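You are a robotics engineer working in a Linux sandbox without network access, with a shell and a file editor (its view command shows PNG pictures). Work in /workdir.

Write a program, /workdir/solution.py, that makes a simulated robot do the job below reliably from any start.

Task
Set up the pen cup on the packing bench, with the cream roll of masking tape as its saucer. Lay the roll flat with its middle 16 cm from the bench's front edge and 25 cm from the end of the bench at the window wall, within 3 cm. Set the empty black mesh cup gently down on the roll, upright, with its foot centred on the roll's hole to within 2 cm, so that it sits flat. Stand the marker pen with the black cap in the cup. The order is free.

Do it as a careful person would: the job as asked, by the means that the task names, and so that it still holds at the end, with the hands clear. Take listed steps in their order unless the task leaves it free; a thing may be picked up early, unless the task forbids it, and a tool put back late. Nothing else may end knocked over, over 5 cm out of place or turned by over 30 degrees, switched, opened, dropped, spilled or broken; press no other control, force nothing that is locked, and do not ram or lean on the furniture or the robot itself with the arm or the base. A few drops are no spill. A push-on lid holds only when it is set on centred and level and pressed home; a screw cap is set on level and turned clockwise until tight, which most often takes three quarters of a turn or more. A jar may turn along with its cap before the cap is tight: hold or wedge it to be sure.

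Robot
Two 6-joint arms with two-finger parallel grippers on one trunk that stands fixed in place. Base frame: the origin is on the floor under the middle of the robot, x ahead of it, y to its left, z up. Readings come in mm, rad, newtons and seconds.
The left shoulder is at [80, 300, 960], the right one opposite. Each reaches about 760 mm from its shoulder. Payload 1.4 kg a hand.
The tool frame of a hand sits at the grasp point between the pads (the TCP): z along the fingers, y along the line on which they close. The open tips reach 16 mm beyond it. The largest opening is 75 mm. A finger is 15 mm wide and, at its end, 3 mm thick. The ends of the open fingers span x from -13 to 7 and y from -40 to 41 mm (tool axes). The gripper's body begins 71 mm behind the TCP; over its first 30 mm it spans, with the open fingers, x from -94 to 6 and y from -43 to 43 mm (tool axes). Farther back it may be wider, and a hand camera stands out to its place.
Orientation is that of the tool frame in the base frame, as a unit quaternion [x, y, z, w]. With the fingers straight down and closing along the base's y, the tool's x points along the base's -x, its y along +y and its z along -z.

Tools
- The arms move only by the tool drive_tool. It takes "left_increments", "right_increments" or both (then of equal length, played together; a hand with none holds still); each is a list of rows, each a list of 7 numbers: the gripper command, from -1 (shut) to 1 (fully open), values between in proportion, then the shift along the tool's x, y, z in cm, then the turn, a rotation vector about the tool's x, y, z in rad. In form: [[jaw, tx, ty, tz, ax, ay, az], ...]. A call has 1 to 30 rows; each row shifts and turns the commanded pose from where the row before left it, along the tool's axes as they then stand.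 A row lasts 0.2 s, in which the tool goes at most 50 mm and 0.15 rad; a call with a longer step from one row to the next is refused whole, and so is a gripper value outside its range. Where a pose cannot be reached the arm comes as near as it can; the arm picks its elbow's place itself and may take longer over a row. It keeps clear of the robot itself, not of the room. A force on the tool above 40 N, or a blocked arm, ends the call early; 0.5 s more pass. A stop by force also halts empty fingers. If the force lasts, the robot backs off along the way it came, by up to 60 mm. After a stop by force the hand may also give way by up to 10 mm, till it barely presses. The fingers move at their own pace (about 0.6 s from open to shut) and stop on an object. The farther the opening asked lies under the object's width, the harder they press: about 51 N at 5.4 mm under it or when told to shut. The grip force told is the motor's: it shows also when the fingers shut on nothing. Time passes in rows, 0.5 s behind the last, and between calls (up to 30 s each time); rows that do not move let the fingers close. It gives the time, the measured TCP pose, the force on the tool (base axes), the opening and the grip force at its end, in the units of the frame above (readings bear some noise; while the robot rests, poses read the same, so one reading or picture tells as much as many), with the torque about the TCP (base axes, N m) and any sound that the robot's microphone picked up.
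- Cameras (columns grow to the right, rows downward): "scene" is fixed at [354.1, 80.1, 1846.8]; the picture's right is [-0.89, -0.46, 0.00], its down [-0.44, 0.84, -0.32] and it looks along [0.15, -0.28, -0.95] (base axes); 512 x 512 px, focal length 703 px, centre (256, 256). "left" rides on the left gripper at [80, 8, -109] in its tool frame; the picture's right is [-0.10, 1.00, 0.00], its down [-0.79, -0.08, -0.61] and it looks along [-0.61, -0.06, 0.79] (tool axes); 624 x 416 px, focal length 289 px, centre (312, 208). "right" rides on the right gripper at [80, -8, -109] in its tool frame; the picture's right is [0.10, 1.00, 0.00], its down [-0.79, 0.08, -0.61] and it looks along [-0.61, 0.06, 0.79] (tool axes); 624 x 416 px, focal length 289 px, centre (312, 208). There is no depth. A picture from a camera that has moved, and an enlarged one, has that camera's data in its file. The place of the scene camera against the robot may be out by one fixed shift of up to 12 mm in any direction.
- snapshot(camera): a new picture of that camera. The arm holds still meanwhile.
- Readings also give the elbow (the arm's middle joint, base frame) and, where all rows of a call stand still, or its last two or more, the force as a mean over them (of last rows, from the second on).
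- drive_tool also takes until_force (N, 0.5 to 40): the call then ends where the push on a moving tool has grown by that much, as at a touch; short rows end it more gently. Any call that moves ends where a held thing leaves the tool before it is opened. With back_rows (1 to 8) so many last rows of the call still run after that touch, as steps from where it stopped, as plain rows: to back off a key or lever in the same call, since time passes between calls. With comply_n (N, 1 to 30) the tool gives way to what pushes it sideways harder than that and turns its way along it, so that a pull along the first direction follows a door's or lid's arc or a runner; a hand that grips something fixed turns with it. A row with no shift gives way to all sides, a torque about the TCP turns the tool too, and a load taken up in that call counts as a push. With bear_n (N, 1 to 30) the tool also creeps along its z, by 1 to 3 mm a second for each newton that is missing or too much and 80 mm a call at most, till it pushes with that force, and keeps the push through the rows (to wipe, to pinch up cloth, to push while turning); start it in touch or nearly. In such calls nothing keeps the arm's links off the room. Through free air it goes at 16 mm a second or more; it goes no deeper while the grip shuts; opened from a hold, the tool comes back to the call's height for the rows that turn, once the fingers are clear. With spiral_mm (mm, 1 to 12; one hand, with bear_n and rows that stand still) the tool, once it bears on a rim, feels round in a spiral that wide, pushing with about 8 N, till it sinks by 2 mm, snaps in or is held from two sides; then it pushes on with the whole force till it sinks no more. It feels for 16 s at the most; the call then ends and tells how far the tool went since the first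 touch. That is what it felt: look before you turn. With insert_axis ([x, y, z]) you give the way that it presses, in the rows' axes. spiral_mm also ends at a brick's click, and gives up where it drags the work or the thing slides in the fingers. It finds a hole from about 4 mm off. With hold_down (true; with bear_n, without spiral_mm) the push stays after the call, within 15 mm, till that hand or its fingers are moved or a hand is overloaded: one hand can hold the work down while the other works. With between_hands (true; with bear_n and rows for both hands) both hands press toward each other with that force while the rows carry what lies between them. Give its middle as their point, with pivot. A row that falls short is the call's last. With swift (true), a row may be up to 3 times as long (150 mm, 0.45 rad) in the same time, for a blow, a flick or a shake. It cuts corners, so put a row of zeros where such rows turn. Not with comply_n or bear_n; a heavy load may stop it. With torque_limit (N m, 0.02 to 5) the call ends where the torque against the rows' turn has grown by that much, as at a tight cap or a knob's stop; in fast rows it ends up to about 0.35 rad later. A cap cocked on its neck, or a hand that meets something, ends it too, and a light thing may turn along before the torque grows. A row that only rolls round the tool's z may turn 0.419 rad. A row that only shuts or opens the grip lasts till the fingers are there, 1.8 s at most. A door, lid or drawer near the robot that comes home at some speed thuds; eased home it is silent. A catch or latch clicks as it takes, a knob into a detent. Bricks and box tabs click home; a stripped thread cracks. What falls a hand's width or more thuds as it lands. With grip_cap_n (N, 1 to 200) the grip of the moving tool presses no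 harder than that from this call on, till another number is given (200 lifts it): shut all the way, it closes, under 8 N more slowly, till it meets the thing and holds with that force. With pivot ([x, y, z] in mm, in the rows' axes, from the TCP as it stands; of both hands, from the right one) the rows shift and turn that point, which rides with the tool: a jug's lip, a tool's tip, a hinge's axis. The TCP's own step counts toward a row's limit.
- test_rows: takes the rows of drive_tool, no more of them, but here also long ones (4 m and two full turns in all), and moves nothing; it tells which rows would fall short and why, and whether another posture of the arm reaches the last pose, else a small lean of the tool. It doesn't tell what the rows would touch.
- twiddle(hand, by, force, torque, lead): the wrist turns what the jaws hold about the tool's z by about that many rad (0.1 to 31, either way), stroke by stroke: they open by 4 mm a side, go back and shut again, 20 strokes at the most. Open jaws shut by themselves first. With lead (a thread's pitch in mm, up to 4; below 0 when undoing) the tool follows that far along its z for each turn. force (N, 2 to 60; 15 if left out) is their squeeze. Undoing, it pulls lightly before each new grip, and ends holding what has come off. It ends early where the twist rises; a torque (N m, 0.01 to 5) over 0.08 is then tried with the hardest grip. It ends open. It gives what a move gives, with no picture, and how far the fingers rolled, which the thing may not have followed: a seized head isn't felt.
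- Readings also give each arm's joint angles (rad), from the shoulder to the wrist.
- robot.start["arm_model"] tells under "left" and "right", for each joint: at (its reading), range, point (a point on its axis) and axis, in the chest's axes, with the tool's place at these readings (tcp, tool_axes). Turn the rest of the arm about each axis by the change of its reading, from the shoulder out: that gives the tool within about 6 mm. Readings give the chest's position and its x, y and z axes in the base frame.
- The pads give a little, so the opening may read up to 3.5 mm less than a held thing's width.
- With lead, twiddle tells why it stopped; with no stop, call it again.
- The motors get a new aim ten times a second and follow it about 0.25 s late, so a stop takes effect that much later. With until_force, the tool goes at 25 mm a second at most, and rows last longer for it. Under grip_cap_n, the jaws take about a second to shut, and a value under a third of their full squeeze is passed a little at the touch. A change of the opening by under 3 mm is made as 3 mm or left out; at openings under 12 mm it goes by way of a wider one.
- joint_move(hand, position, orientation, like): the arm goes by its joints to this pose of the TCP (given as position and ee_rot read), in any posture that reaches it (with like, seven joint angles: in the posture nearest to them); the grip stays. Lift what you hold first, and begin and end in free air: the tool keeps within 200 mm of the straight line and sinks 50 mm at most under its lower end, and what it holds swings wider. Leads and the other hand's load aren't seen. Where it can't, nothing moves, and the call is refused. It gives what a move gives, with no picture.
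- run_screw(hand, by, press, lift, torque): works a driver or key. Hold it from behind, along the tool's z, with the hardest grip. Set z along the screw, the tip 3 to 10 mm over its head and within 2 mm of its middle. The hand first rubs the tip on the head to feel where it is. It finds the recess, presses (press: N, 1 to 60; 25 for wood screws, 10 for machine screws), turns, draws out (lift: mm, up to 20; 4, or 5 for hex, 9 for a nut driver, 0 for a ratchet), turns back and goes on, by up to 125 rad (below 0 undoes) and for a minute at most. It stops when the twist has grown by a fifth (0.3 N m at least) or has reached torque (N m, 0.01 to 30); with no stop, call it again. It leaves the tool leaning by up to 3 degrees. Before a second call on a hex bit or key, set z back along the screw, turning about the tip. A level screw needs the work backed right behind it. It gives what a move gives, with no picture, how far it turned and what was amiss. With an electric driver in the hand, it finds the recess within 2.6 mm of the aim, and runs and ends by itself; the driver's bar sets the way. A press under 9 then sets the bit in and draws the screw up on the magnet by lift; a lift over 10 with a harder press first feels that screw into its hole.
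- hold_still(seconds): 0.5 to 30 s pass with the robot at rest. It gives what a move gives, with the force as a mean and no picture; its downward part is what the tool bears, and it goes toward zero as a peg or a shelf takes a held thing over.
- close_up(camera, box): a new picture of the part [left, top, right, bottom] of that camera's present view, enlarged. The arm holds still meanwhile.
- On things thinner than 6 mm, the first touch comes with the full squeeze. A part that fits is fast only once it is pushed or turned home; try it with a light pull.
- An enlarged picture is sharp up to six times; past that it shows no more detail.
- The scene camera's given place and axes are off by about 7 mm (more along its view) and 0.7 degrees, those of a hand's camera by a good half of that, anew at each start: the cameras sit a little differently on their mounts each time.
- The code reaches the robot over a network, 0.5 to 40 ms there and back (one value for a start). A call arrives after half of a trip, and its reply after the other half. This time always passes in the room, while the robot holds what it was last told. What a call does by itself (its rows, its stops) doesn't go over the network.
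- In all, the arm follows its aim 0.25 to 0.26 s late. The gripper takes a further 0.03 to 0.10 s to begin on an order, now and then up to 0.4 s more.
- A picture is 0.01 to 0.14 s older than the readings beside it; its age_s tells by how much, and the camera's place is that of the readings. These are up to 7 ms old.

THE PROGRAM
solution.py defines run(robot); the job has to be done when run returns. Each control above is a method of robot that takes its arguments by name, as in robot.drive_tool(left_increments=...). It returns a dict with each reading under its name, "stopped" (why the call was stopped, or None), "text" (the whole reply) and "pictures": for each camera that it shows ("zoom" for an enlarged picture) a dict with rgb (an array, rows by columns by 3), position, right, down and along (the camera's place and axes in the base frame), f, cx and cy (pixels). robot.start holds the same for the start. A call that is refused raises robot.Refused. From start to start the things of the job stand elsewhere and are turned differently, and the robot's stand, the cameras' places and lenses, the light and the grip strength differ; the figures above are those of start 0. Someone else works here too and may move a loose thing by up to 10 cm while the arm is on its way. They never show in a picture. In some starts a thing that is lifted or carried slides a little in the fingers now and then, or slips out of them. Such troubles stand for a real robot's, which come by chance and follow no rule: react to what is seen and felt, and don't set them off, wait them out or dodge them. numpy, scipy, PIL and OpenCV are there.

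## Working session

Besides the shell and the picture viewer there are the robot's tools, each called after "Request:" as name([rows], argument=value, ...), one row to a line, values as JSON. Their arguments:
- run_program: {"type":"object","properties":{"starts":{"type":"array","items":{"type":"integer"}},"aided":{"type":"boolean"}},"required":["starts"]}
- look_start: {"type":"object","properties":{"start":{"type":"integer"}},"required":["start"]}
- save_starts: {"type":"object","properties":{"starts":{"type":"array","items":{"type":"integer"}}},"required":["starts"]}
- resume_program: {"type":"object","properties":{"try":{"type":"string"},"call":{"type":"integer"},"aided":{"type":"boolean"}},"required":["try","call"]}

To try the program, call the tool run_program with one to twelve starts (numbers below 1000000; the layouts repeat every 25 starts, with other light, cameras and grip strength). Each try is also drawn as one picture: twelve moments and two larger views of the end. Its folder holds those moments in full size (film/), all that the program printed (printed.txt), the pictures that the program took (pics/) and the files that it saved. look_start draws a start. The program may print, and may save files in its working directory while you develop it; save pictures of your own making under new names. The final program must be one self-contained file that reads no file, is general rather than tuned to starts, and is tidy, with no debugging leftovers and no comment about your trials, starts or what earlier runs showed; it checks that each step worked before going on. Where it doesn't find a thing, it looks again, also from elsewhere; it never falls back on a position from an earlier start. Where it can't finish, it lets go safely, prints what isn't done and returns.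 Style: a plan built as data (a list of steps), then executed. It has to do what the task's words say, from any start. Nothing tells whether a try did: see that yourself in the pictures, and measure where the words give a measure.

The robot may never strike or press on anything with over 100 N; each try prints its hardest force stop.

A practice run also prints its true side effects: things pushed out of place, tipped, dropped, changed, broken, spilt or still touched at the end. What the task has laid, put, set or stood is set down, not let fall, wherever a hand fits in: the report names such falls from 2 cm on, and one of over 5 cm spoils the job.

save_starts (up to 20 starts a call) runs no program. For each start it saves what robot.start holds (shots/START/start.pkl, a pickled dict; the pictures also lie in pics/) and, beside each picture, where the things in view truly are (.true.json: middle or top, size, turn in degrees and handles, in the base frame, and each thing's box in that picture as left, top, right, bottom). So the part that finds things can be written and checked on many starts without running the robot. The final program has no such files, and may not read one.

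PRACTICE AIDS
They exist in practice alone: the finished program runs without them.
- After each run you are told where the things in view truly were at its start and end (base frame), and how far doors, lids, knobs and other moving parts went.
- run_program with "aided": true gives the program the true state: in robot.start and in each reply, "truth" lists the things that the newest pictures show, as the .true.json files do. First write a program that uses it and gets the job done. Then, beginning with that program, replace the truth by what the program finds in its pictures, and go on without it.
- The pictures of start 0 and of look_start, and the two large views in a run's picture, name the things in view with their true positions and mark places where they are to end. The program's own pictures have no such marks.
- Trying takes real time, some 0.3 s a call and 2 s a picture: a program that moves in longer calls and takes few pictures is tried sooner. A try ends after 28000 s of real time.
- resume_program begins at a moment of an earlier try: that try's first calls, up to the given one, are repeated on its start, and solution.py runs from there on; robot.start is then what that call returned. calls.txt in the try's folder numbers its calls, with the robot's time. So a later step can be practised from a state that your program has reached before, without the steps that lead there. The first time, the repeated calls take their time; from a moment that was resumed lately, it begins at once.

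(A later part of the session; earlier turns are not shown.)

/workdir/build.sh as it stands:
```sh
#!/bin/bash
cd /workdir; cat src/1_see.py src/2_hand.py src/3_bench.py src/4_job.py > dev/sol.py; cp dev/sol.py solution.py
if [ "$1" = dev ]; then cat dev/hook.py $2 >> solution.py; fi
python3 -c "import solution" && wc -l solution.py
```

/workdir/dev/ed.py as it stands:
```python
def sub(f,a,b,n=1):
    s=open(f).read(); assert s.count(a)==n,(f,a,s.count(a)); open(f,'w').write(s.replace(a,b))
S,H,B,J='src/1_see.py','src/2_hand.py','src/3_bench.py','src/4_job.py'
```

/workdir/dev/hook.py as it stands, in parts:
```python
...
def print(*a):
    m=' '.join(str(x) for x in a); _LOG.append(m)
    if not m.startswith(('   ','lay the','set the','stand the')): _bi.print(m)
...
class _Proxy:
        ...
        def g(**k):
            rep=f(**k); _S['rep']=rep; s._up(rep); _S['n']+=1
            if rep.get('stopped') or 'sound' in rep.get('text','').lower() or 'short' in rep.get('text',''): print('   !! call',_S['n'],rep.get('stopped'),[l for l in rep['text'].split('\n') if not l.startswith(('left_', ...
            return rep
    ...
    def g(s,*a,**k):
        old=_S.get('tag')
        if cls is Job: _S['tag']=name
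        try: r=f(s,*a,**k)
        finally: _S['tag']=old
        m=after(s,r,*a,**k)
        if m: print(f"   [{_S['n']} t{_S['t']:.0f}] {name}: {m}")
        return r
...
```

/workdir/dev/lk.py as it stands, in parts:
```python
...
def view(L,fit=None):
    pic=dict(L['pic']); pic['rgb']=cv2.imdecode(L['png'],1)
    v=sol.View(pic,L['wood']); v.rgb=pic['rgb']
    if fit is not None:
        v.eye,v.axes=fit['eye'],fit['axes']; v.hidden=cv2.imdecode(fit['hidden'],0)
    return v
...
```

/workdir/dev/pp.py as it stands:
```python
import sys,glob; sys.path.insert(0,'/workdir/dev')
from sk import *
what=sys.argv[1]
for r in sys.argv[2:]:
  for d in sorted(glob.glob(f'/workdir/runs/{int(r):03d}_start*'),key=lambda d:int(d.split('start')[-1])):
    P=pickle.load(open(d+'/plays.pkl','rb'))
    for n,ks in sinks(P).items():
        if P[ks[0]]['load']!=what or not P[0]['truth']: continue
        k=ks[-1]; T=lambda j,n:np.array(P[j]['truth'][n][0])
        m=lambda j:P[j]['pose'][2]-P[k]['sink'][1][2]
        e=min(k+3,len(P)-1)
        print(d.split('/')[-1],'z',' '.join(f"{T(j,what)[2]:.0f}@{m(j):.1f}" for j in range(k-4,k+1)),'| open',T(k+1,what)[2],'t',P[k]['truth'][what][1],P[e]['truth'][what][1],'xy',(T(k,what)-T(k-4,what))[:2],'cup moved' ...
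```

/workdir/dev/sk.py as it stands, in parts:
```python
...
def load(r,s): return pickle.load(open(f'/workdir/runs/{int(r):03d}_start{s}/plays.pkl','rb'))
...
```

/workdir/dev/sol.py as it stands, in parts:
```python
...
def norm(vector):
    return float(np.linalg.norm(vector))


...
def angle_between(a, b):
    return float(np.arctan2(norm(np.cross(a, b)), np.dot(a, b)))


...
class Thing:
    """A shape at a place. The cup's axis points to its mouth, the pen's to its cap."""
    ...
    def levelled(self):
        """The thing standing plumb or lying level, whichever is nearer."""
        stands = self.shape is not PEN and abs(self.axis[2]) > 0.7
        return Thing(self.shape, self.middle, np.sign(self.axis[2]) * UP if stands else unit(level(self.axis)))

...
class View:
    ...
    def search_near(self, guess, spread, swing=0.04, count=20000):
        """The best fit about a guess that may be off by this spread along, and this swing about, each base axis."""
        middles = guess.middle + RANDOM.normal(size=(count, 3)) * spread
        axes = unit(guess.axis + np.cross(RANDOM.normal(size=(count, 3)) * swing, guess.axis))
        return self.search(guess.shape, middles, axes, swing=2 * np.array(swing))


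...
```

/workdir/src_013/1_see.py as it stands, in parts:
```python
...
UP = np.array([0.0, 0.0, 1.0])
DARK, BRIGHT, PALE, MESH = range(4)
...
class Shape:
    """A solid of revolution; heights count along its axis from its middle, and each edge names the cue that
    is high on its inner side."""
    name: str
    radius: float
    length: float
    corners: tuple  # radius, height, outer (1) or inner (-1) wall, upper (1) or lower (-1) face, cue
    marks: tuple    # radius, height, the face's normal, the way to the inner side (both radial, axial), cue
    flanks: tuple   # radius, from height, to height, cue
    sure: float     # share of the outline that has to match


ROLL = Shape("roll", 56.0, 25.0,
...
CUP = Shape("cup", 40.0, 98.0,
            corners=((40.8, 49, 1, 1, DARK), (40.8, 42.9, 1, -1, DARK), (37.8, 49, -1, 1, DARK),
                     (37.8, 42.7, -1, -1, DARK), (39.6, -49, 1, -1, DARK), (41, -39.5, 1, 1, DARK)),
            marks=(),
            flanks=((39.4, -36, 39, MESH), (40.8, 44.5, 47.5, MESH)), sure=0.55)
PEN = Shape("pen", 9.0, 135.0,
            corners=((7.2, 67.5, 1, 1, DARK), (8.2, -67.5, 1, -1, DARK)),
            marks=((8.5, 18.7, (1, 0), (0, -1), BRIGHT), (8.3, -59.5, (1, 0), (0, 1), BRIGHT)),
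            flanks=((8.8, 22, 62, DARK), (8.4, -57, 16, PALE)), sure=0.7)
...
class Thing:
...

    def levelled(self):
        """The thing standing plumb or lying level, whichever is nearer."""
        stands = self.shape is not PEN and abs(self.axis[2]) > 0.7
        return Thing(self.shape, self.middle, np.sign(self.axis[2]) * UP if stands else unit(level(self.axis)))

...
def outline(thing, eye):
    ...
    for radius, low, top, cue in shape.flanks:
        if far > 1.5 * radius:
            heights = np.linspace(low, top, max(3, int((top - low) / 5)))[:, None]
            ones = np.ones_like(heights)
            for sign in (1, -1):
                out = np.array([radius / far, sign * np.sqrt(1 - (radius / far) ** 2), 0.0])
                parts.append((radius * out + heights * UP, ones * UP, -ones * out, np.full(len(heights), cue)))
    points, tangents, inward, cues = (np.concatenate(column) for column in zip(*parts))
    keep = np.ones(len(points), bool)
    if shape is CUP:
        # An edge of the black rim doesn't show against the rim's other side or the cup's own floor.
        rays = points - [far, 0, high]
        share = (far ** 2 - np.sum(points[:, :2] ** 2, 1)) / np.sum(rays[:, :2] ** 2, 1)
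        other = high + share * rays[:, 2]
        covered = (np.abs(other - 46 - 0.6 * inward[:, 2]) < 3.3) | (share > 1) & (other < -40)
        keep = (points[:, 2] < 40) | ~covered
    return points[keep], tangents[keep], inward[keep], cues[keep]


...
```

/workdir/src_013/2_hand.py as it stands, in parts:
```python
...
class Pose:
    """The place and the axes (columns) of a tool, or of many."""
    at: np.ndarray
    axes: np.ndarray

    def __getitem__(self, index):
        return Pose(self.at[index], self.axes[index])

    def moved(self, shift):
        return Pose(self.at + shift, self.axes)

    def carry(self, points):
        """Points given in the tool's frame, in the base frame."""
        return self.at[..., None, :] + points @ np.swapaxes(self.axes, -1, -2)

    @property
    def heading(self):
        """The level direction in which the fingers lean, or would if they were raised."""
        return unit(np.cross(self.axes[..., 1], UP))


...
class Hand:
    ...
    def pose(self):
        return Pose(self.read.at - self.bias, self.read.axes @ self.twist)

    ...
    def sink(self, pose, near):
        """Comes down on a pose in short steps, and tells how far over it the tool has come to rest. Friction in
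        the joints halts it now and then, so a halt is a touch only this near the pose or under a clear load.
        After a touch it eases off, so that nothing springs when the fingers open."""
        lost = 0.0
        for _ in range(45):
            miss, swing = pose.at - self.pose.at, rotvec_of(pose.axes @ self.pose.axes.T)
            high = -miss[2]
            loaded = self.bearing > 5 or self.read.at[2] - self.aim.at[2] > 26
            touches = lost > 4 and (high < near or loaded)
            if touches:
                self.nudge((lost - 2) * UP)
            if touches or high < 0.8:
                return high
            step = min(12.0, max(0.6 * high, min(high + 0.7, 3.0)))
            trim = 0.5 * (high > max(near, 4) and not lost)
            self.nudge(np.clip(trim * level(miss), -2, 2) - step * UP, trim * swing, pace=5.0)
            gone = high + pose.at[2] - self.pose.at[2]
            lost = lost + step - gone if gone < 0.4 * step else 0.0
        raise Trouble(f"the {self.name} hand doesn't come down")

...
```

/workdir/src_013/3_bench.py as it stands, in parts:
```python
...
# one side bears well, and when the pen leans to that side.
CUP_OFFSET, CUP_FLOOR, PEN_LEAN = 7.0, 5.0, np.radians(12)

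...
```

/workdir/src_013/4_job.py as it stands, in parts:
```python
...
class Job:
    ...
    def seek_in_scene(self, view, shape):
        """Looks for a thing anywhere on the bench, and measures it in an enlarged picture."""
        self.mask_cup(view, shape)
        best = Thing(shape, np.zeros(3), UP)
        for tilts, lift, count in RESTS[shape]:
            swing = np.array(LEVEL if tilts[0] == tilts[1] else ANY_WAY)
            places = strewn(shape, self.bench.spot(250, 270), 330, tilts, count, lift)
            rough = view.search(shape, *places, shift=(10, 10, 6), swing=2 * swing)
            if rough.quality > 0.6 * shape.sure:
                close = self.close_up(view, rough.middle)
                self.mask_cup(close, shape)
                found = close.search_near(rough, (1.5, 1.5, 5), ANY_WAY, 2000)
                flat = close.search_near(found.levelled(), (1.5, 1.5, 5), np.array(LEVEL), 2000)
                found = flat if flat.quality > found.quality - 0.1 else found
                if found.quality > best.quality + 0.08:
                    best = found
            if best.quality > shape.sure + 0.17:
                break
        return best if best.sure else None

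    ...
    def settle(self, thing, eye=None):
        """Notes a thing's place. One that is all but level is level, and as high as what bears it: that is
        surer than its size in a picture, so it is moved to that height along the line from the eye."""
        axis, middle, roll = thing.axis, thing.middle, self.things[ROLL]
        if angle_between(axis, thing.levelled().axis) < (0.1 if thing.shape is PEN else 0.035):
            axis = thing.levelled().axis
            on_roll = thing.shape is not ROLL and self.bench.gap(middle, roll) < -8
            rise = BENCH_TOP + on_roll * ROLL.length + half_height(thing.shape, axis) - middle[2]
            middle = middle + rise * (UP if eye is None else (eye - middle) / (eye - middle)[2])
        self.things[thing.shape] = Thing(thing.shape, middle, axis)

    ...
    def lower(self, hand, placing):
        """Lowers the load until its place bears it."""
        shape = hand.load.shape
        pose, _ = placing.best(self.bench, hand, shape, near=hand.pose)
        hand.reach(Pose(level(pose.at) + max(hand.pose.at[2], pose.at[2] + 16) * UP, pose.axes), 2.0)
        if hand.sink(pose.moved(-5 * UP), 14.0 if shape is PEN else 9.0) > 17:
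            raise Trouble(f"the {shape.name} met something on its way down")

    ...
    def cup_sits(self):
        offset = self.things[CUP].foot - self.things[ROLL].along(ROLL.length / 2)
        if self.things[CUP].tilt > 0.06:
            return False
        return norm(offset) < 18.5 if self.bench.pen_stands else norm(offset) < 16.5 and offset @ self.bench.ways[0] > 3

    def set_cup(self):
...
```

```bash
cd /workdir && python3 dev/ev.py cup 11 12 13 | tail -8; python3 - <<'EOF'
import sys; sys.path.insert(0,'dev')
from ed import *
sub(S,'''    keep = np.ones(len(points), bool)
    if shape is CUP:
        # An edge of the black rim doesn't show against the rim's other side or the cup's own floor.
        rays = points - [far, 0, high]
        share = (far ** 2 - np.sum(points[:, :2] ** 2, 1)) / np.sum(rays[:, :2] ** 2, 1)
        other = high + share * rays[:, 2]
        covered = (np.abs(other - 46 - 0.6 * inward[:, 2]) < 3.3) | (share > 1) & (other < -40)
        keep = (points[:, 2] < 40) | ~covered
    return''','''    keep = np.ones(len(points), bool)
    rays = points - 0.6 * inward - [far, 0, high]
    nearest = -far * rays[:, 0] / np.sum(rays[:, :2] ** 2, 1)
    for inner, outer, low, top in shape.bands:
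        ends = np.sort(np.outer(1 / (rays[:, 2] + 1e-9), [low - high, top - high]))
        shares = np.c_[ends, np.clip(nearest, *ends.T)]
        radii = np.hypot(far + shares * rays[:, :1], shares * rays[:, 1:2])
        keep &= (radii.min(1) > outer) | (radii.max(1) < inner)
    return''')
sub(S,'''    sure: float     # share of the outline that has to match
''','''    sure: float     # share of the outline that has to match
    bands: tuple = ()  # inner and outer radius, from and to height, of black parts against which no edge shows
''')
sub(S,'''(40.8, 44.5, 47.5, MESH)), sure=0.55)''','''(40.8, 44.5, 47.5, MESH)), sure=0.55,
            bands=((37.8, 40.8, 42.9, 49), (0, 40.1, -49, -39.5)))''')
EOF
./build.sh dev; python3 dev/ev2.py 10 11 12 13 | tail -32;  python3 dev/ev.py cup 11 12 13 | tail -8; python3 dev/ev3.py 10 11 12 13 | head -16
```

```text
012_start16 v 24 sight [3.7 0.  4.7] 0.8deg q0.86
108 pos [1.  1.7 2.3 6. ] ang [0.1 0.3 0.5 1.6] q [66.2 76.8 82.4 87.7]
1558 solution.py
010_start12 62 0 True [ 0.4 -0.7] dz 6 q0.62 | free tilt 0.6 q0.67 z924.0
010_start14 56 0 True [-0.2 -0.9] dz -4 q0.68 | free tilt 0.9 q0.75 z924.0
010_start15 36 5 False [-2.2  4.9] dz -12 q0.48 | free tilt 6.3 q0.91 z924.0
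010_start15 65 0 True [-1.2  0.8] dz -4 q0.70 | free tilt 1.1 q0.76 z924.0
010_start2 7 0 False [-2.4  1.5] dz -0 q0.74 | free tilt 2.1 q0.78 z899.0
011_start16 83 0 True [ 0.1 -0.2] dz 4 q0.67 | free tilt 1.7 q0.75 z924.0
011_start22 64 0 True [0.5 0.2] dz -1 q0.66 | free tilt 1.4 q0.75 z924.0
011_start23 47 0 True [0.3 0.3] dz -2 q0.63 | free tilt 0.3 q0.65 z924.0
011_start24 49 0 True [-0.6 -0.3] dz -4 q0.62 | free tilt 1.1 q0.68 z924.0
013_start28 46 0 True [-0.3  1.6] dz -4 q0.70 | free tilt 1.0 q0.78 z924.0
013_start31 45 0 False [-0.3 -0.6] dz -8 q0.66 | free tilt 1.6 q0.69 z924.0
013_start31 75 0 True [ 0.  -0.1] dz -1 q0.60 | free tilt 1.7 q0.69 z924.0
013_start31 91 0 True [0.3 0.9] dz 0 q0.62 | free tilt 1.7 q0.69 z924.0
013_start36 31 0 False [ 0.2 -0.2] dz 10 q0.69 | free tilt 2.0 q0.78 z924.0
013_start36 45 0 False [-0.7 -0.6] dz -0 q0.65 | free tilt 2.0 q0.77 z924.0
013_start36 61 0 True [-0.6 -0.2] dz 1 q0.63 | free tilt 1.9 q0.76 z924.0
013_start41 45 0 True [-1.5 -1.6] dz -5 q0.72 | free tilt 0.9 q0.77 z924.0
013_start47 7 0 False [-0.7  0.6] dz -3 q0.66 | free tilt 0.7 q0.71 z899.0
013_start48 60 0 True [-1.1  0.7] dz -6 q0.70 | free tilt 0.7 q0.74 z924.0
115 77 mean [-0.1  0.1] sd [0.7 0.6] dz [-12.2  -5.5  -2.2   1.    9.5] q [48.1 67.7 81.3] tilt [0.7 1.6 2.1]
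012_start16 v 24 sight [3.7 0.  4.7] 0.8deg q0.84
108 pos [1.  1.7 2.3 6. ] ang [0.1 0.3 0.5 1. ] q [65.  77.4 82.7 88.7]
1.3 013_start31 75 True 924.0 q0.60 {'outer': (48, 0.73), 'inner': (26, 0.53), 'foot': (21, 0.39)}
1.4 013_start31 45 False 924.0 q0.57 {'outer': (48, 0.75), 'inner': (26, 0.42), 'foot': (21, 0.37)}
1.8 013_start31 91 True 924.0 q0.62 {'outer': (48, 0.77), 'inner': (26, 0.45), 'foot': (22, 0.49)}
8.0 013_start31 7 False 899.0 q0.93 {'outer': (32, 1.0), 'inner': (25, 0.97), 'foot': (44, 0.85), 'flank': (6, 1.0)}
8.7 010_start12 62 True 924.0 q0.62 {'outer': (32, 0.78), 'inner': (25, 0.61), 'foot': (44, 0.58), 'flank': (10, 0.32)}
8.7 010_start12 46 False 924.0 q0.69 {'outer': (32, 0.91), 'inner': (25, 0.71), 'foot': (44, 0.59), 'flank': (10, 0.54)}
8.9 012_start1 34 False 924.0 q0.85 {'outer': (32, 0.97), 'inner': (25, 0.91), 'foot': (44, 0.75), 'flank': (10, 0.7)}
8.9 012_start1 50 True 924.0 q0.79 {'outer': (32, 0.87), 'inner': (25, 0.84), 'foot': (44, 0.74), 'flank': (10, 0.61)}
9.0 010_start12 31 False 924.0 q0.75 {'outer': (32, 0.89), 'inner': (25, 0.81), 'foot': (45, 0.64), 'flank': (10, 0.61)}
9.3 012_start3 55 True 924.0 q0.73 {'outer': (32, 0.86), 'inner': (26, 0.76), 'foot': (44, 0.69), 'flank': (10, 0.4)}
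9.3 012_start3 39 False 924.0 q0.77 {'outer': (32, 0.95), 'inner': (26, 0.83), 'foot': (44, 0.69), 'flank': (10, 0.4)}
10.7 011_start17 31 False 924.0 q0.84 {'outer': (32, 0.99), 'inner': (26, 0.96), 'foot': (45, 0.76), 'flank': (14, 0.56)}
10.8 011_start17 57 True 924.0 q0.83 {'outer': (32, 1.0), 'inner': (26, 0.93), 'foot': (45, 0.75), 'flank': (14, 0.53)}
11.1 011_start18 54 False 924.0 q0.83 {'outer': (32, 0.97), 'inner': (26, 0.97), 'foot': (45, 0.73), 'flank': (14, 0.5)}
11.1 011_start18 70 True 924.0 q0.75 {'outer': (32, 0.88), 'inner': (26, 0.8), 'foot': (45, 0.7), 'flank': (14, 0.51)}
11.5 011_start18 39 False 924.0 q0.83 {'outer': (31, 1.0), 'inner': (26, 1.0), 'foot': (46, 0.76), 'flank': (18, 0.44)}
```

```bash
cd /workdir && cat > dev/ev4.py <<'EOF'
"""every recorded scene close-up of the cup with its recorded (maybe tilted) guess: free vs flat fit"""
import sys,glob,pickle,numpy as np
sys.path.insert(0,'/workdir/dev')
import sol,lk
from multiprocessing import Pool
np.set_printoptions(precision=1,suppress=True,linewidth=200)
def job(d):
    Ls=pickle.load(open(d+'/looks.pkl','rb')); out=[]
    for i,L in enumerate(Ls):
        if L['tag']=='survey' and L['pic']['f']>1000 and L['fits'] and L['fits'][0]['shape']=='cup' and L['truth']:
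            T=L['truth']['cup']; f=L['fits'][0]
            if np.linalg.norm((f['middle']-T['centre'])[:2])>45: continue
            v=lk.view(L,f); g=sol.Thing(sol.CUP,*f['guess'])
            b=v.search_near(g,(1.5,1.5,5),0.05,2000); a=v.search_near(b.levelled(),(1.5,1.5,5),np.array(sol.LEVEL),2000)
            out.append((d.split('/')[-1],i,T['tilt'],np.degrees(g.tilt),np.degrees(b.tilt),b.quality,a.quality,b.middle[2]-T['centre'][2],a.middle[2]-T['centre'][2],np.degrees(sol.angle_between(v.eye-a.middle,sol.UP))))
    return out
if __name__=='__main__':
    ds=[d for r in sys.argv[1:] for d in sorted(glob.glob(f'/workdir/runs/{int(r):03d}_*'))]
    with Pool(2) as p: R=[x for r in p.map(job,ds) for x in r]
    for r in R:
        if r[2]>0 or r[4]>2.5 or r[6]<0.62: print("%s v%d true %d guess %.0f | free %.1f q%.2f flat q%.2f | dz %.0f %.0f view %.0f"%r)
    print(len(R))
EOF
python3 dev/ev4.py 9 10 11 12 13
```

```text
009_start2 v47 true 36 guess 35 | free 36.6 q0.84 flat q0.31 | dz -4 -42 view 14
009_start2 v53 true 36 guess 0 | free 4.4 q0.32 flat q0.27 | dz 13 26 view 15
009_start2 v54 true 36 guess 34 | free 36.4 q0.84 flat q0.30 | dz -4 -43 view 14
009_start2 v61 true 36 guess 34 | free 36.5 q0.84 flat q0.29 | dz -4 -39 view 14
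009_start2 v68 true 36 guess 26 | free 24.1 q0.43 flat q0.18 | dz 23 2 view 14
009_start2 v77 true 36 guess 35 | free 36.5 q0.83 flat q0.30 | dz -4 -40 view 14
009_start2 v83 true 36 guess 0 | free 10.9 q0.44 flat q0.32 | dz -30 5 view 15
009_start2 v84 true 36 guess 35 | free 36.5 q0.83 flat q0.29 | dz -4 -42 view 14
009_start2 v90 true 36 guess 0 | free 4.4 q0.31 flat q0.27 | dz 26 24 view 15
009_start2 v91 true 36 guess 25 | free 24.0 q0.45 flat q0.32 | dz -15 9 view 15
010_start12 v32 true 0 guess 11 | free 10.8 q0.53 flat q0.74 | dz -7 5 view 9
010_start13 v48 true 0 guess 90 | free 92.1 q0.22 flat q0.21 | dz -25 -11 view 16
010_start15 v36 true 5 guess 0 | free 6.3 q0.91 flat q0.48 | dz -3 -10 view 20
010_start15 v37 true 5 guess 6 | free 6.3 q0.93 flat q0.47 | dz -3 -16 view 20
010_start15 v80 true 60 guess 0 | free 2.2 q0.46 flat q0.44 | dz -48 -52 view 19
010_start15 v81 true 60 guess 17 | free 18.6 q0.45 flat q0.34 | dz 13 -4 view 19
010_start15 v83 true 60 guess 60 | free 59.5 q0.76 flat q0.29 | dz -4 4 view 19
010_start15 v89 true 60 guess 0 | free 3.9 q0.36 flat q0.31 | dz 10 1 view 19
010_start15 v90 true 60 guess 18 | free 23.2 q0.42 flat q0.25 | dz 13 13 view 21
010_start15 v92 true 60 guess 60 | free 59.5 q0.76 flat q0.32 | dz -4 2 view 19
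010_start15 v98 true 60 guess 0 | free 4.0 q0.40 flat q0.45 | dz -40 -50 view 19
010_start15 v99 true 60 guess 17 | free 18.5 q0.44 flat q0.42 | dz 6 -42 view 19
010_start15 v101 true 60 guess 60 | free 59.5 q0.75 flat q0.32 | dz -4 -2 view 19
010_start15 v107 true 60 guess 0 | free 4.3 q0.41 flat q0.43 | dz -34 -51 view 19
010_start15 v108 true 60 guess 48 | free 59.5 q0.77 flat q0.29 | dz -4 1 view 19
010_start15 v114 true 60 guess 0 | free 2.1 q0.44 flat q0.43 | dz -46 -52 view 19
010_start15 v115 true 60 guess 17 | free 18.6 q0.42 flat q0.44 | dz 15 -48 view 19
010_start15 v117 true 60 guess 60 | free 59.5 q0.76 flat q0.31 | dz -4 2 view 19
010_start5 v51 true 0 guess 46 | free 44.9 q0.46 flat q0.71 | dz 12 -3 view 23
011_start17 v44 true 0 guess 17 | free 7.2 q0.62 flat q0.85 | dz -3 -2 view 11
011_start18 v42 true 0 guess 35 | free 34.0 q0.44 flat q0.44 | dz -3 -28 view 10
011_start18 v71 true 0 guess 5 | free 4.8 q0.75 flat q0.75 | dz -2 -3 view 11
011_start19 v49 true 0 guess 38 | free 36.8 q0.41 flat q0.35 | dz -15 -20 view 17
011_start22 v36 true 0 guess 38 | free 36.4 q0.36 flat q0.77 | dz 13 -2 view 19
011_start22 v51 true 0 guess 36 | free 38.2 q0.37 flat q0.70 | dz -39 -1 view 18
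011_start22 v66 true 0 guess 33 | free 27.1 q0.32 flat q0.23 | dz -1 5 view 18
011_start24 v36 true 0 guess 30 | free 28.2 q0.41 flat q0.72 | dz 10 -2 view 15
011_start24 v49 true 0 guess 0 | free 1.1 q0.67 flat q0.62 | dz -5 2 view 15
011_start24 v50 true 0 guess 5 | free 4.7 q0.56 flat q0.65 | dz -5 1 view 15
011_start24 v52 true 0 guess 41 | free 39.9 q0.38 flat q0.17 | dz 5 -8 view 16
011_start7 v32 true 0 guess 12 | free 11.4 q0.46 flat q0.76 | dz -30 -6 view 13
012_start1 v35 true 0 guess 8 | free 8.3 q0.75 flat q0.86 | dz -1 -3 view 9
012_start1 v51 true 0 guess 9 | free 8.6 q0.73 flat q0.79 | dz -1 -3 view 9
012_start16 v50 true 0 guess 38 | free 37.9 q0.32 flat q0.17 | dz -10 23 view 18
013_start28 v49 true 0 guess 38 | free 38.0 q0.36 flat q0.23 | dz -13 3 view 16
013_start31 v45 true 0 guess 0 | free 1.3 q0.66 flat q0.58 | dz -2 -1 view 1
013_start31 v46 true 0 guess 6 | free 6.1 q0.66 flat q0.61 | dz -2 0 view 1
013_start31 v48 true 0 guess 17 | free 6.1 q0.65 flat q0.60 | dz -2 -1 view 1
013_start31 v59 true 0 guess 0 | free 1.3 q0.66 flat q0.58 | dz -1 -2 view 1
013_start31 v60 true 0 guess 6 | free 6.0 q0.65 flat q0.60 | dz -2 -1 view 1
013_start31 v75 true 0 guess 0 | free 1.7 q0.70 flat q0.58 | dz 2 -1 view 1
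013_start31 v76 true 0 guess 6 | free 6.5 q0.62 flat q0.61 | dz -2 0 view 1
013_start31 v91 true 0 guess 0 | free 1.7 q0.70 flat q0.62 | dz 2 0 view 2
013_start31 v92 true 0 guess 7 | free 7.3 q0.61 flat q0.62 | dz -0 -1 view 2
013_start31 v108 true 70 guess 30 | free 31.2 q0.37 flat q0.31 | dz -2 -12 view 1
013_start31 v109 true 70 guess 90 | free 91.7 q0.39 flat q0.36 | dz -10 -22 view 1
013_start31 v110 true 70 guess 70 | free 70.2 q0.88 flat q0.35 | dz -8 -3 view 1
013_start31 v115 true 70 guess 30 | free 33.1 q0.39 flat q0.29 | dz -11 -23 view 1
013_start31 v116 true 70 guess 90 | free 90.0 q0.39 flat q0.39 | dz -9 -6 view 1
013_start31 v117 true 70 guess 70 | free 70.2 q0.87 flat q0.35 | dz -7 -1 view 1
013_start31 v122 true 70 guess 10 | free 10.2 q0.42 flat q0.29 | dz 9 -12 view 1
013_start31 v123 true 70 guess 90 | free 91.8 q0.40 flat q0.37 | dz -9 -22 view 1
013_start31 v124 true 70 guess 70 | free 70.2 q0.88 flat q0.35 | dz -7 -7 view 2
013_start31 v129 true 70 guess 12 | free 8.3 q0.40 flat q0.33 | dz -18 -36 view 1
013_start31 v130 true 70 guess 90 | free 90.0 q0.39 flat q0.39 | dz -8 -6 view 1
013_start31 v131 true 70 guess 70 | free 70.2 q0.87 flat q0.38 | dz -7 -4 view 1
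013_start31 v136 true 70 guess 0 | free 3.8 q0.31 flat q0.30 | dz -14 -52 view 1
013_start31 v137 true 70 guess 6 | free 3.7 q0.45 flat q0.28 | dz -12 -14 view 1
013_start31 v138 true 70 guess 90 | free 92.3 q0.41 flat q0.36 | dz -8 -22 view 1
013_start31 v139 true 70 guess 70 | free 70.2 q0.87 flat q0.34 | dz -8 -5 view 2
013_start35 v59 true 0 guess 37 | free 36.5 q0.37 flat q0.41 | dz -12 -88 view 14
013_start36 v33 true 0 guess 38 | free 36.3 q0.38 flat q0.60 | dz 2 1 view 18
013_start36 v64 true 0 guess 37 | free 37.6 q0.40 flat q0.64 | dz -3 0 view 19
013_start42 v47 true 0 guess 35 | free 34.2 q0.36 flat q0.24 | dz -10 8 view 22
013_start48 v63 true 0 guess 34 | free 32.0 q0.37 flat q0.26 | dz 2 11 view 19
346
```

```bash
cd /workdir && python3 - <<'EOF'
import sys; sys.path.insert(0,'dev')
from ed import *
sub(J,'''        """Looks for a thing anywhere on the bench, and measures it in an enlarged picture."""
''','''        """Looks for a thing anywhere on the bench, and measures it in an enlarged picture. It counts as askew
        only if that fits clearly better."""
''')
sub(J,'''                found = flat if flat.quality > found.quality - 0.1 else found
                if found.quality > best.quality + 0.08:
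                    best = found
''','''                if found.askew < 0.05:
                    flat.quality = max(flat.quality, found.quality)
                best = max(best, flat, found, key=lambda fit: fit.quality - 0.15 * (fit.askew >= 0.05))
''')
sub(S,'''    def levelled(self):''','''    @property
    def askew(self):
        return angle_between(self.axis, self.levelled().axis)

    def levelled(self):''')
sub(J,'''        if angle_between(axis, thing.levelled().axis) < (0.1 if thing.shape is PEN else 0.035):''','''        if thing.askew < (0.1 if thing.shape is PEN else 0.035):''')
sub(H,'''        for _ in range(45):
            miss, swing''','''        for _ in range(60):
            miss, swing''')
sub(H,'''touches = lost > 4 and (high < near or loaded)''','''touches = lost > (3 if high < near else 4) and (high < near or loaded)''')
sub(H,'''            step = min(12.0, max(0.6 * high, min(high + 0.7, 3.0)))
''','''            step = float(np.clip(0.6 * (high - near), min(high + 0.7, 2.0 if near else 3.0), 12.0))
''')
sub(J,'''hand.sink(pose.moved(-5 * UP), 14.0 if shape is PEN else 9.0) > 17:''','''hand.sink(pose.moved(-1.5 * UP), 11.0 if shape is PEN else 5.5) > 14:''')
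sub(B,'''CUP_OFFSET, CUP_FLOOR, PEN_LEAN = 7.0, 5.0,''','''CUP_OFFSET, CUP_FLOOR, PEN_LEAN = 5.0, 5.0,''')
sub(J,'''        return norm(offset) < 18.5 if self.bench.pen_stands else norm(offset) < 16.5 and offset @ self.bench.ways[0] > 3
''','''        return norm(offset) < 19.5 if self.bench.pen_stands else norm(offset) < 15 and offset @ self.bench.ways[0] > 3
''')
EOF
sed -i 's/touches = lost > (3 if high < near else 4) and (high < near or loaded)/touches = lost > 3 and (high < near or loaded)/' src/2_hand.py
./build.sh dev
```

```text
1563 solution.py
```

Request:
run_program(starts=[31,41,48,26,27,29,30,32,33,34], aided=true)

```text
start 31: the program ran to its end; ended at 233 s after 211 calls; force stops 0; side effects: none; picture: runs/014_start31/film.png
truly, at the start (base frame, mm): masking tape middle [492.0, -236.0, 862.0], turned -83.0 degrees; pen pot middle [679.0, -89.0, 899.0], turned 117.0 degrees; marker pen middle [426.0, -3.0, 859.0], turned 96.0 degrees; pick-up card middle [530.0, 130.0, 850.0], turned -86.0 degrees; rubber stamp middle [690.0, 150.0, 889.0], turned -82.0 degrees; top drawer middle [611.0, 30.0, 641.0], slid to 0.0 (shut 0.0, open 328.0); parcel scale middle [805.0, 400.0, 1060.0], turned -90.0 degrees
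truly, at the end (base frame, mm): masking tape middle [552.0, -49.0, 862.0], turned -74.0 degrees; pen pot middle [557.0, -45.0, 924.0], turned 147.0 degrees; marker pen middle [572.0, -33.0, 946.0], turned -139.0 degrees; pick-up card middle [530.0, 130.0, 850.0], turned -86.0 degrees; rubber stamp middle [690.0, 150.0, 889.0], turned -82.0 degrees
truly, parts that move: top drawer slides from 0 (shut) to 328 (open) mm: 0 at the start, 0 to 0 on the way, 0 at the end; ink pad lid turns from 0 (shut) to 170 (open) degrees: 170 at the start, 170 to 170 on the way, 170 at the end; parcel scale tare button slides from 0 (shut) to 2 (open) mm: -0 at the start, -0 to -0 on the way, -0 at the end; second drawer slides from 0 (shut) to 328 (open) mm: 0 at the start, 0 to 0 on the way, 0 at the end
the right hand was stopped: stopped in row 5 (right hand): the held thing left the tool; the commanded pose is now the measured one
all done
cpu 34.5 calls 211 pics 69

start 41: the program ran to its end; ended at 174 s after 157 calls; force stops 0; side effects: none; picture: runs/014_start41/film.png
truly, at the start (base frame, mm): masking tape middle [481.0, -273.0, 862.0], turned 7.0 degrees; pen pot middle [681.0, -138.0, 899.0], turned -11.0 degrees; marker pen middle [380.0, -95.0, 859.0], turned 106.0 degrees; parcel scale tare button middle [556.0, 290.0, 914.0], slid to -0.0 (shut 0.0, open 2.0); pick-up card middle [480.0, 80.0, 850.0], turned -86.0 degrees; rubber stamp middle [640.0, 100.0, 889.0], turned -82.0 degrees; parcel scale middle [755.0, 350.0, 1060.0], turned -90.0 degrees; top drawer middle [561.0, -20.0, 641.0], slid to 0.0 (shut 0.0, open 328.0); tape dispenser middle [800.0, -230.0, 886.0], turned 0.0 degrees
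truly, at the end (base frame, mm): masking tape middle [505.0, -103.0, 862.0], turned 27.0 degrees; pen pot middle [514.0, -104.0, 924.0], turned -10.0 degrees; marker pen middle [535.0, -106.0, 947.0], turned 154.0 degrees; parcel scale tare button middle [556.0, 290.0, 914.0], slid to -0.0 (shut 0.0, open 2.0); pick-up card middle [480.0, 80.0, 850.0], turned -86.0 degrees; rubber stamp middle [640.0, 100.0, 889.0], turned -82.0 degrees
truly, parts that move: parcel scale tare button slides from 0 (shut) to 2 (open) mm: -0 at the start, -0 to -0 on the way, -0 at the end; top drawer slides from 0 (shut) to 328 (open) mm: 0 at the start, 0 to 0 on the way, 0 at the end; ink pad lid turns from 0 (shut) to 170 (open) degrees: 170 at the start, 170 to 170 on the way, 170 at the end; second drawer slides from 0 (shut) to 328 (open) mm: 0 at the start, 0 to 0 on the way, 0 at the end
all done
cpu 26.3 calls 157 pics 50

start 48: the program ran to its end; ended at 169 s after 149 calls; force stops 0; side effects: none; picture: runs/014_start48/film.png
truly, at the start (base frame, mm): masking tape middle [337.0, -169.0, 862.0], turned 180.0 degrees; pen pot middle [620.0, -78.0, 899.0], turned -129.0 degrees; marker pen middle [341.0, 81.0, 859.0], turned -95.0 degrees; pick-up card middle [430.0, 130.0, 850.0], turned -86.0 degrees; rubber stamp middle [590.0, 150.0, 889.0], turned -82.0 degrees; parcel scale middle [705.0, 400.0, 1060.0], turned -90.0 degrees; tape dispenser middle [750.0, -180.0, 886.0], turned 0.0 degrees; top drawer middle [511.0, 30.0, 641.0], slid to 0.0 (shut 0.0, open 328.0); ink pad middle [754.0, 130.0, 857.0], turned -90.0 degrees
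truly, at the end (base frame, mm): masking tape middle [455.0, -52.0, 862.0], turned -175.0 degrees; pen pot middle [467.0, -53.0, 924.0], turned -133.0 degrees; marker pen middle [488.0, -55.0, 946.0], turned -173.0 degrees; pick-up card middle [430.0, 130.0, 850.0], turned -86.0 degrees; rubber stamp middle [590.0, 150.0, 889.0], turned -82.0 degrees; parcel scale middle [705.0, 400.0, 1060.0], turned -90.0 degrees
truly, parts that move: top drawer slides from 0 (shut) to 328 (open) mm: 0 at the start, 0 to 0 on the way, 0 at the end; parcel scale tare button slides from 0 (shut) to 2 (open) mm: -0 at the start, -0 to -0 on the way, -0 at the end; ink pad lid turns from 0 (shut) to 170 (open) degrees: 170 at the start, 170 to 170 on the way, 170 at the end; second drawer slides from 0 (shut) to 328 (open) mm: 0 at the start, 0 to 0 on the way, 0 at the end
all done
cpu 25.9 calls 149 pics 50

start 26: the program ran to its end; ended at 247 s after 219 calls; force stops 0; side effects: none; picture: runs/014_start26/film.png
truly, at the start (base frame, mm): masking tape middle [393.0, -219.0, 862.0], turned -79.0 degrees; pen pot middle [655.0, -268.0, 899.0], turned -34.0 degrees; marker pen middle [382.0, -38.0, 859.0], turned 95.0 degrees; parcel scale tare button middle [556.0, 290.0, 914.0], slid to -0.0 (shut 0.0, open 2.0); pick-up card middle [480.0, 80.0, 850.0], turned -86.0 degrees; rubber stamp middle [640.0, 100.0, 889.0], turned -82.0 degrees; parcel scale middle [755.0, 350.0, 1060.0], turned -90.0 degrees; top drawer middle [561.0, -20.0, 641.0], slid to 0.0 (shut 0.0, open 328.0)
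truly, at the end (base frame, mm): masking tape middle [504.0, -98.0, 862.0], turned -67.0 degrees; pen pot middle [514.0, -99.0, 924.0], turned -11.0 degrees; marker pen middle [534.0, -97.0, 947.0], turned -176.0 degrees; parcel scale tare button middle [556.0, 290.0, 914.0], slid to -0.0 (shut 0.0, open 2.0); pick-up card middle [480.0, 80.0, 850.0], turned -86.0 degrees; rubber stamp middle [640.0, 100.0, 889.0], turned -82.0 degrees
truly, parts that move: parcel scale tare button slides from 0 (shut) to 2 (open) mm: -0 at the start, -0 to -0 on the way, -0 at the end; top drawer slides from 0 (shut) to 328 (open) mm: 0 at the start, 0 to 0 on the way, 0 at the end; ink pad lid turns from 0 (shut) to 170 (open) degrees: 170 at the start, 170 to 170 on the way, 170 at the end; second drawer slides from 0 (shut) to 328 (open) mm: 0 at the start, 0 to 0 on the way, 0 at the end
the right hand was stopped: stopped in row 11 (right hand): the held thing left the tool; the commanded pose is now the measured one
the roll has been moved by 80 mm
the right hand was stopped: stopped in row 7 (right hand): the held thing left the tool; the commanded pose is now the measured one
all done
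cpu 38.8 calls 219 pics 73

start 27: the program ran to its end; ended at 191 s after 165 calls; force stops 0; side effects: none; picture: runs/014_start27/film.png
truly, at the start (base frame, mm): masking tape middle [448.0, -105.0, 862.0], turned 60.0 degrees; pen pot middle [649.0, -257.0, 899.0], turned -130.0 degrees; marker pen middle [420.0, 70.0, 859.0], turned -96.0 degrees; parcel scale tare button middle [606.0, 340.0, 914.0], slid to -0.0 (shut 0.0, open 2.0); pick-up card middle [530.0, 130.0, 850.0], turned -86.0 degrees; rubber stamp middle [690.0, 150.0, 889.0], turned -82.0 degrees; top drawer middle [611.0, 30.0, 641.0], slid to 0.0 (shut 0.0, open 328.0); parcel scale middle [805.0, 400.0, 1060.0], turned -90.0 degrees
truly, at the end (base frame, mm): masking tape middle [554.0, -46.0, 862.0], turned 64.0 degrees; pen pot middle [564.0, -49.0, 924.0], turned -105.0 degrees; marker pen middle [583.0, -54.0, 946.0], turned 173.0 degrees; pick-up card middle [530.0, 130.0, 850.0], turned -86.0 degrees; parcel scale tare button middle [606.0, 340.0, 914.0], slid to -0.0 (shut 0.0, open 2.0); rubber stamp middle [690.0, 150.0, 889.0], turned -82.0 degrees
truly, parts that move: parcel scale tare button slides from 0 (shut) to 2 (open) mm: -0 at the start, -0 to -0 on the way, -0 at the end; top drawer slides from 0 (shut) to 328 (open) mm: 0 at the start, 0 to 0 on the way, 0 at the end; second drawer slides from 0 (shut) to 328 (open) mm: 0 at the start, 0 to 0 on the way, 0 at the end; ink pad lid turns from 0 (shut) to 170 (open) degrees: 170 at the start, 170 to 170 on the way, 170 at the end
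the roll has been moved by 73 mm
all done
cpu 27.5 calls 165 pics 53

start 29: the program ran to its end; ended at 253 s after 215 calls; force stops 0; side effects: none; picture: runs/014_start29/film.png
truly, at the start (base frame, mm): masking tape middle [490.0, -133.0, 862.0], turned 3.0 degrees; pen pot middle [679.0, -91.0, 899.0], turned -10.0 degrees; marker pen middle [360.0, -28.0, 859.0], turned -88.0 degrees; pick-up card middle [430.0, 130.0, 850.0], turned -86.0 degrees; rubber stamp middle [590.0, 150.0, 889.0], turned -82.0 degrees; parcel scale middle [705.0, 400.0, 1060.0], turned -90.0 degrees; tape dispenser middle [750.0, -180.0, 886.0], turned 0.0 degrees; top drawer middle [511.0, 30.0, 641.0], slid to 0.0 (shut 0.0, open 328.0); ink pad middle [754.0, 130.0, 857.0], turned -90.0 degrees
truly, at the end (base frame, mm): masking tape middle [453.0, -49.0, 862.0], turned 16.0 degrees; pen pot middle [462.0, -51.0, 924.0], turned -4.0 degrees; marker pen middle [483.0, -51.0, 946.0], turned 178.0 degrees; parcel scale tare button middle [506.0, 340.0, 914.0], slid to -0.0 (shut 0.0, open 2.0); pick-up card middle [430.0, 130.0, 850.0], turned -86.0 degrees; rubber stamp middle [590.0, 150.0, 889.0], turned -82.0 degrees; parcel scale middle [705.0, 400.0, 1060.0], turned -90.0 degrees
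truly, parts that move: top drawer slides from 0 (shut) to 328 (open) mm: 0 at the start, 0 to 0 on the way, 0 at the end; parcel scale tare button slides from 0 (shut) to 2 (open) mm: -0 at the start, -0 to -0 on the way, -0 at the end; ink pad lid turns from 0 (shut) to 170 (open) degrees: 170 at the start, 170 to 170 on the way, 170 at the end
the right hand was stopped: stopped in row 6 (right hand): the held thing left the tool; the commanded pose is now the measured one
the right hand was stopped: stopped in row 5 (right hand): the held thing left the tool; the commanded pose is now the measured one
all done
cpu 37.8 calls 215 pics 72

start 30: the program ran to its end; ended at 173 s after 153 calls; force stops 0; side effects: none; picture: runs/014_start30/film.png
truly, at the start (base frame, mm): masking tape middle [529.0, -244.0, 862.0], turned -68.0 degrees; pen pot middle [710.0, -66.0, 899.0], turned -152.0 degrees; marker pen middle [420.0, 47.0, 859.0], turned -114.0 degrees; pick-up card middle [530.0, 130.0, 850.0], turned -86.0 degrees; rubber stamp middle [690.0, 150.0, 889.0], turned -82.0 degrees; top drawer middle [611.0, 30.0, 641.0], slid to 0.0 (shut 0.0, open 328.0); parcel scale middle [805.0, 400.0, 1060.0], turned -90.0 degrees
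truly, at the end (base frame, mm): masking tape middle [549.0, -47.0, 862.0], turned -53.0 degrees; pen pot middle [556.0, -47.0, 924.0], turned -171.0 degrees; marker pen middle [577.0, -43.0, 946.0], turned -155.0 degrees; pick-up card middle [530.0, 130.0, 850.0], turned -86.0 degrees; rubber stamp middle [690.0, 150.0, 889.0], turned -82.0 degrees
truly, parts that move: top drawer slides from 0 (shut) to 328 (open) mm: 0 at the start, 0 to 0 on the way, 0 at the end; parcel scale tare button slides from 0 (shut) to 2 (open) mm: -0 at the start, -0 to -0 on the way, -0 at the end; ink pad lid turns from 0 (shut) to 170 (open) degrees: 170 at the start, 170 to 170 on the way, 170 at the end; second drawer slides from 0 (shut) to 328 (open) mm: 0 at the start, 0 to 0 on the way, 0 at the end
the roll has been moved by 76 mm
all done
cpu 26.2 calls 153 pics 52

start 32: the program ran to its end; ended at 163 s after 138 calls; force stops 0; side effects: none; picture: runs/014_start32/film.png
truly, at the start (base frame, mm): masking tape middle [527.0, -220.0, 862.0], turned -92.0 degrees; pen pot middle [710.0, -45.0, 899.0], turned -83.0 degrees; marker pen middle [449.0, 10.0, 859.0], turned 71.0 degrees; parcel scale tare button middle [606.0, 340.0, 914.0], slid to -0.0 (shut 0.0, open 2.0); pick-up card middle [530.0, 130.0, 850.0], turned -86.0 degrees; rubber stamp middle [690.0, 150.0, 889.0], turned -82.0 degrees; top drawer middle [611.0, 30.0, 641.0], slid to 0.0 (shut 0.0, open 328.0); parcel scale middle [805.0, 400.0, 1060.0], turned -90.0 degrees
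truly, at the end (base frame, mm): masking tape middle [551.0, -49.0, 862.0], turned -81.0 degrees; pen pot middle [561.0, -47.0, 924.0], turned -114.0 degrees; marker pen middle [584.0, -45.0, 947.0], turned -178.0 degrees; pick-up card middle [530.0, 130.0, 850.0], turned -86.0 degrees; parcel scale tare button middle [606.0, 340.0, 914.0], slid to -0.0 (shut 0.0, open 2.0); rubber stamp middle [690.0, 150.0, 889.0], turned -82.0 degrees
truly, parts that move: parcel scale tare button slides from 0 (shut) to 2 (open) mm: -0 at the start, -0 to -0 on the way, -0 at the end; top drawer slides from 0 (shut) to 328 (open) mm: 0 at the start, 0 to 0 on the way, 0 at the end; second drawer slides from 0 (shut) to 328 (open) mm: 0 at the start, 0 to 0 on the way, 0 at the end; ink pad lid turns from 0 (shut) to 170 (open) degrees: 170 at the start, 170 to 170 on the way, 170 at the end
all done
cpu 25.7 calls 138 pics 49

start 33: the program ran to its end; ended at 213 s after 182 calls; force stops 0; side effects: none; picture: runs/014_start33/film.png
truly, at the start (base frame, mm): masking tape middle [491.0, -186.0, 862.0], turned 68.0 degrees; pen pot middle [691.0, -123.0, 899.0], turned -33.0 degrees; marker pen middle [440.0, -20.0, 859.0], turned -90.0 degrees; parcel scale tare button middle [606.0, 340.0, 914.0], slid to -0.0 (shut 0.0, open 2.0); pick-up card middle [530.0, 130.0, 850.0], turned -86.0 degrees; rubber stamp middle [690.0, 150.0, 889.0], turned -82.0 degrees; top drawer middle [611.0, 30.0, 641.0], slid to 0.0 (shut 0.0, open 328.0); parcel scale middle [805.0, 400.0, 1060.0], turned -90.0 degrees
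truly, at the end (base frame, mm): masking tape middle [556.0, -50.0, 862.0], turned 79.0 degrees; pen pot middle [567.0, -51.0, 924.0], turned -22.0 degrees; marker pen middle [587.0, -45.0, 946.0], turned 168.0 degrees; pick-up card middle [530.0, 130.0, 850.0], turned -86.0 degrees; parcel scale tare button middle [606.0, 340.0, 914.0], slid to -0.0 (shut 0.0, open 2.0); rubber stamp middle [690.0, 150.0, 889.0], turned -82.0 degrees
truly, parts that move: parcel scale tare button slides from 0 (shut) to 2 (open) mm: -0 at the start, -0 to -0 on the way, -0 at the end; top drawer slides from 0 (shut) to 328 (open) mm: 0 at the start, 0 to 0 on the way, 0 at the end; ink pad lid turns from 0 (shut) to 170 (open) degrees: 170 at the start, 170 to 170 on the way, 170 at the end; second drawer slides from 0 (shut) to 328 (open) mm: 0 at the start, 0 to 0 on the way, 0 at the end
the roll has been moved by 55 mm
the roll has been moved by 41 mm
the roll has slipped out of the fingers
all done
cpu 32.1 calls 182 pics 64

start 34: the program ran to its end; ended at 185 s after 165 calls; force stops 0; side effects: none; picture: runs/014_start34/film.png
truly, at the start (base frame, mm): masking tape middle [479.0, -229.0, 862.0], turned -107.0 degrees; pen pot middle [713.0, -48.0, 899.0], turned -137.0 degrees; marker pen middle [413.0, -43.0, 859.0], turned 97.0 degrees; parcel scale tare button middle [606.0, 340.0, 914.0], slid to -0.0 (shut 0.0, open 2.0); pick-up card middle [530.0, 130.0, 850.0], turned -86.0 degrees; rubber stamp middle [690.0, 150.0, 889.0], turned -82.0 degrees; top drawer middle [611.0, 30.0, 641.0], slid to 0.0 (shut 0.0, open 328.0); parcel scale middle [805.0, 400.0, 1060.0], turned -90.0 degrees
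truly, at the end (base frame, mm): masking tape middle [556.0, -49.0, 862.0], turned -93.0 degrees; pen pot middle [564.0, -45.0, 924.0], turned -168.0 degrees; marker pen middle [580.0, -33.0, 946.0], turned -152.0 degrees; pick-up card middle [530.0, 130.0, 850.0], turned -86.0 degrees; parcel scale tare button middle [606.0, 340.0, 914.0], slid to -0.0 (shut 0.0, open 2.0); rubber stamp middle [690.0, 150.0, 889.0], turned -82.0 degrees
truly, parts that move: parcel scale tare button slides from 0 (shut) to 2 (open) mm: -0 at the start, -0 to -0 on the way, -0 at the end; top drawer slides from 0 (shut) to 328 (open) mm: 0 at the start, 0 to 0 on the way, 0 at the end; ink pad lid turns from 0 (shut) to 170 (open) degrees: 170 at the start, 170 to 170 on the way, 170 at the end; second drawer slides from 0 (shut) to 328 (open) mm: 0 at the start, 0 to 0 on the way, 0 at the end
the roll has been moved by 64 mm
all done
cpu 27.7 calls 165 pics 52
```

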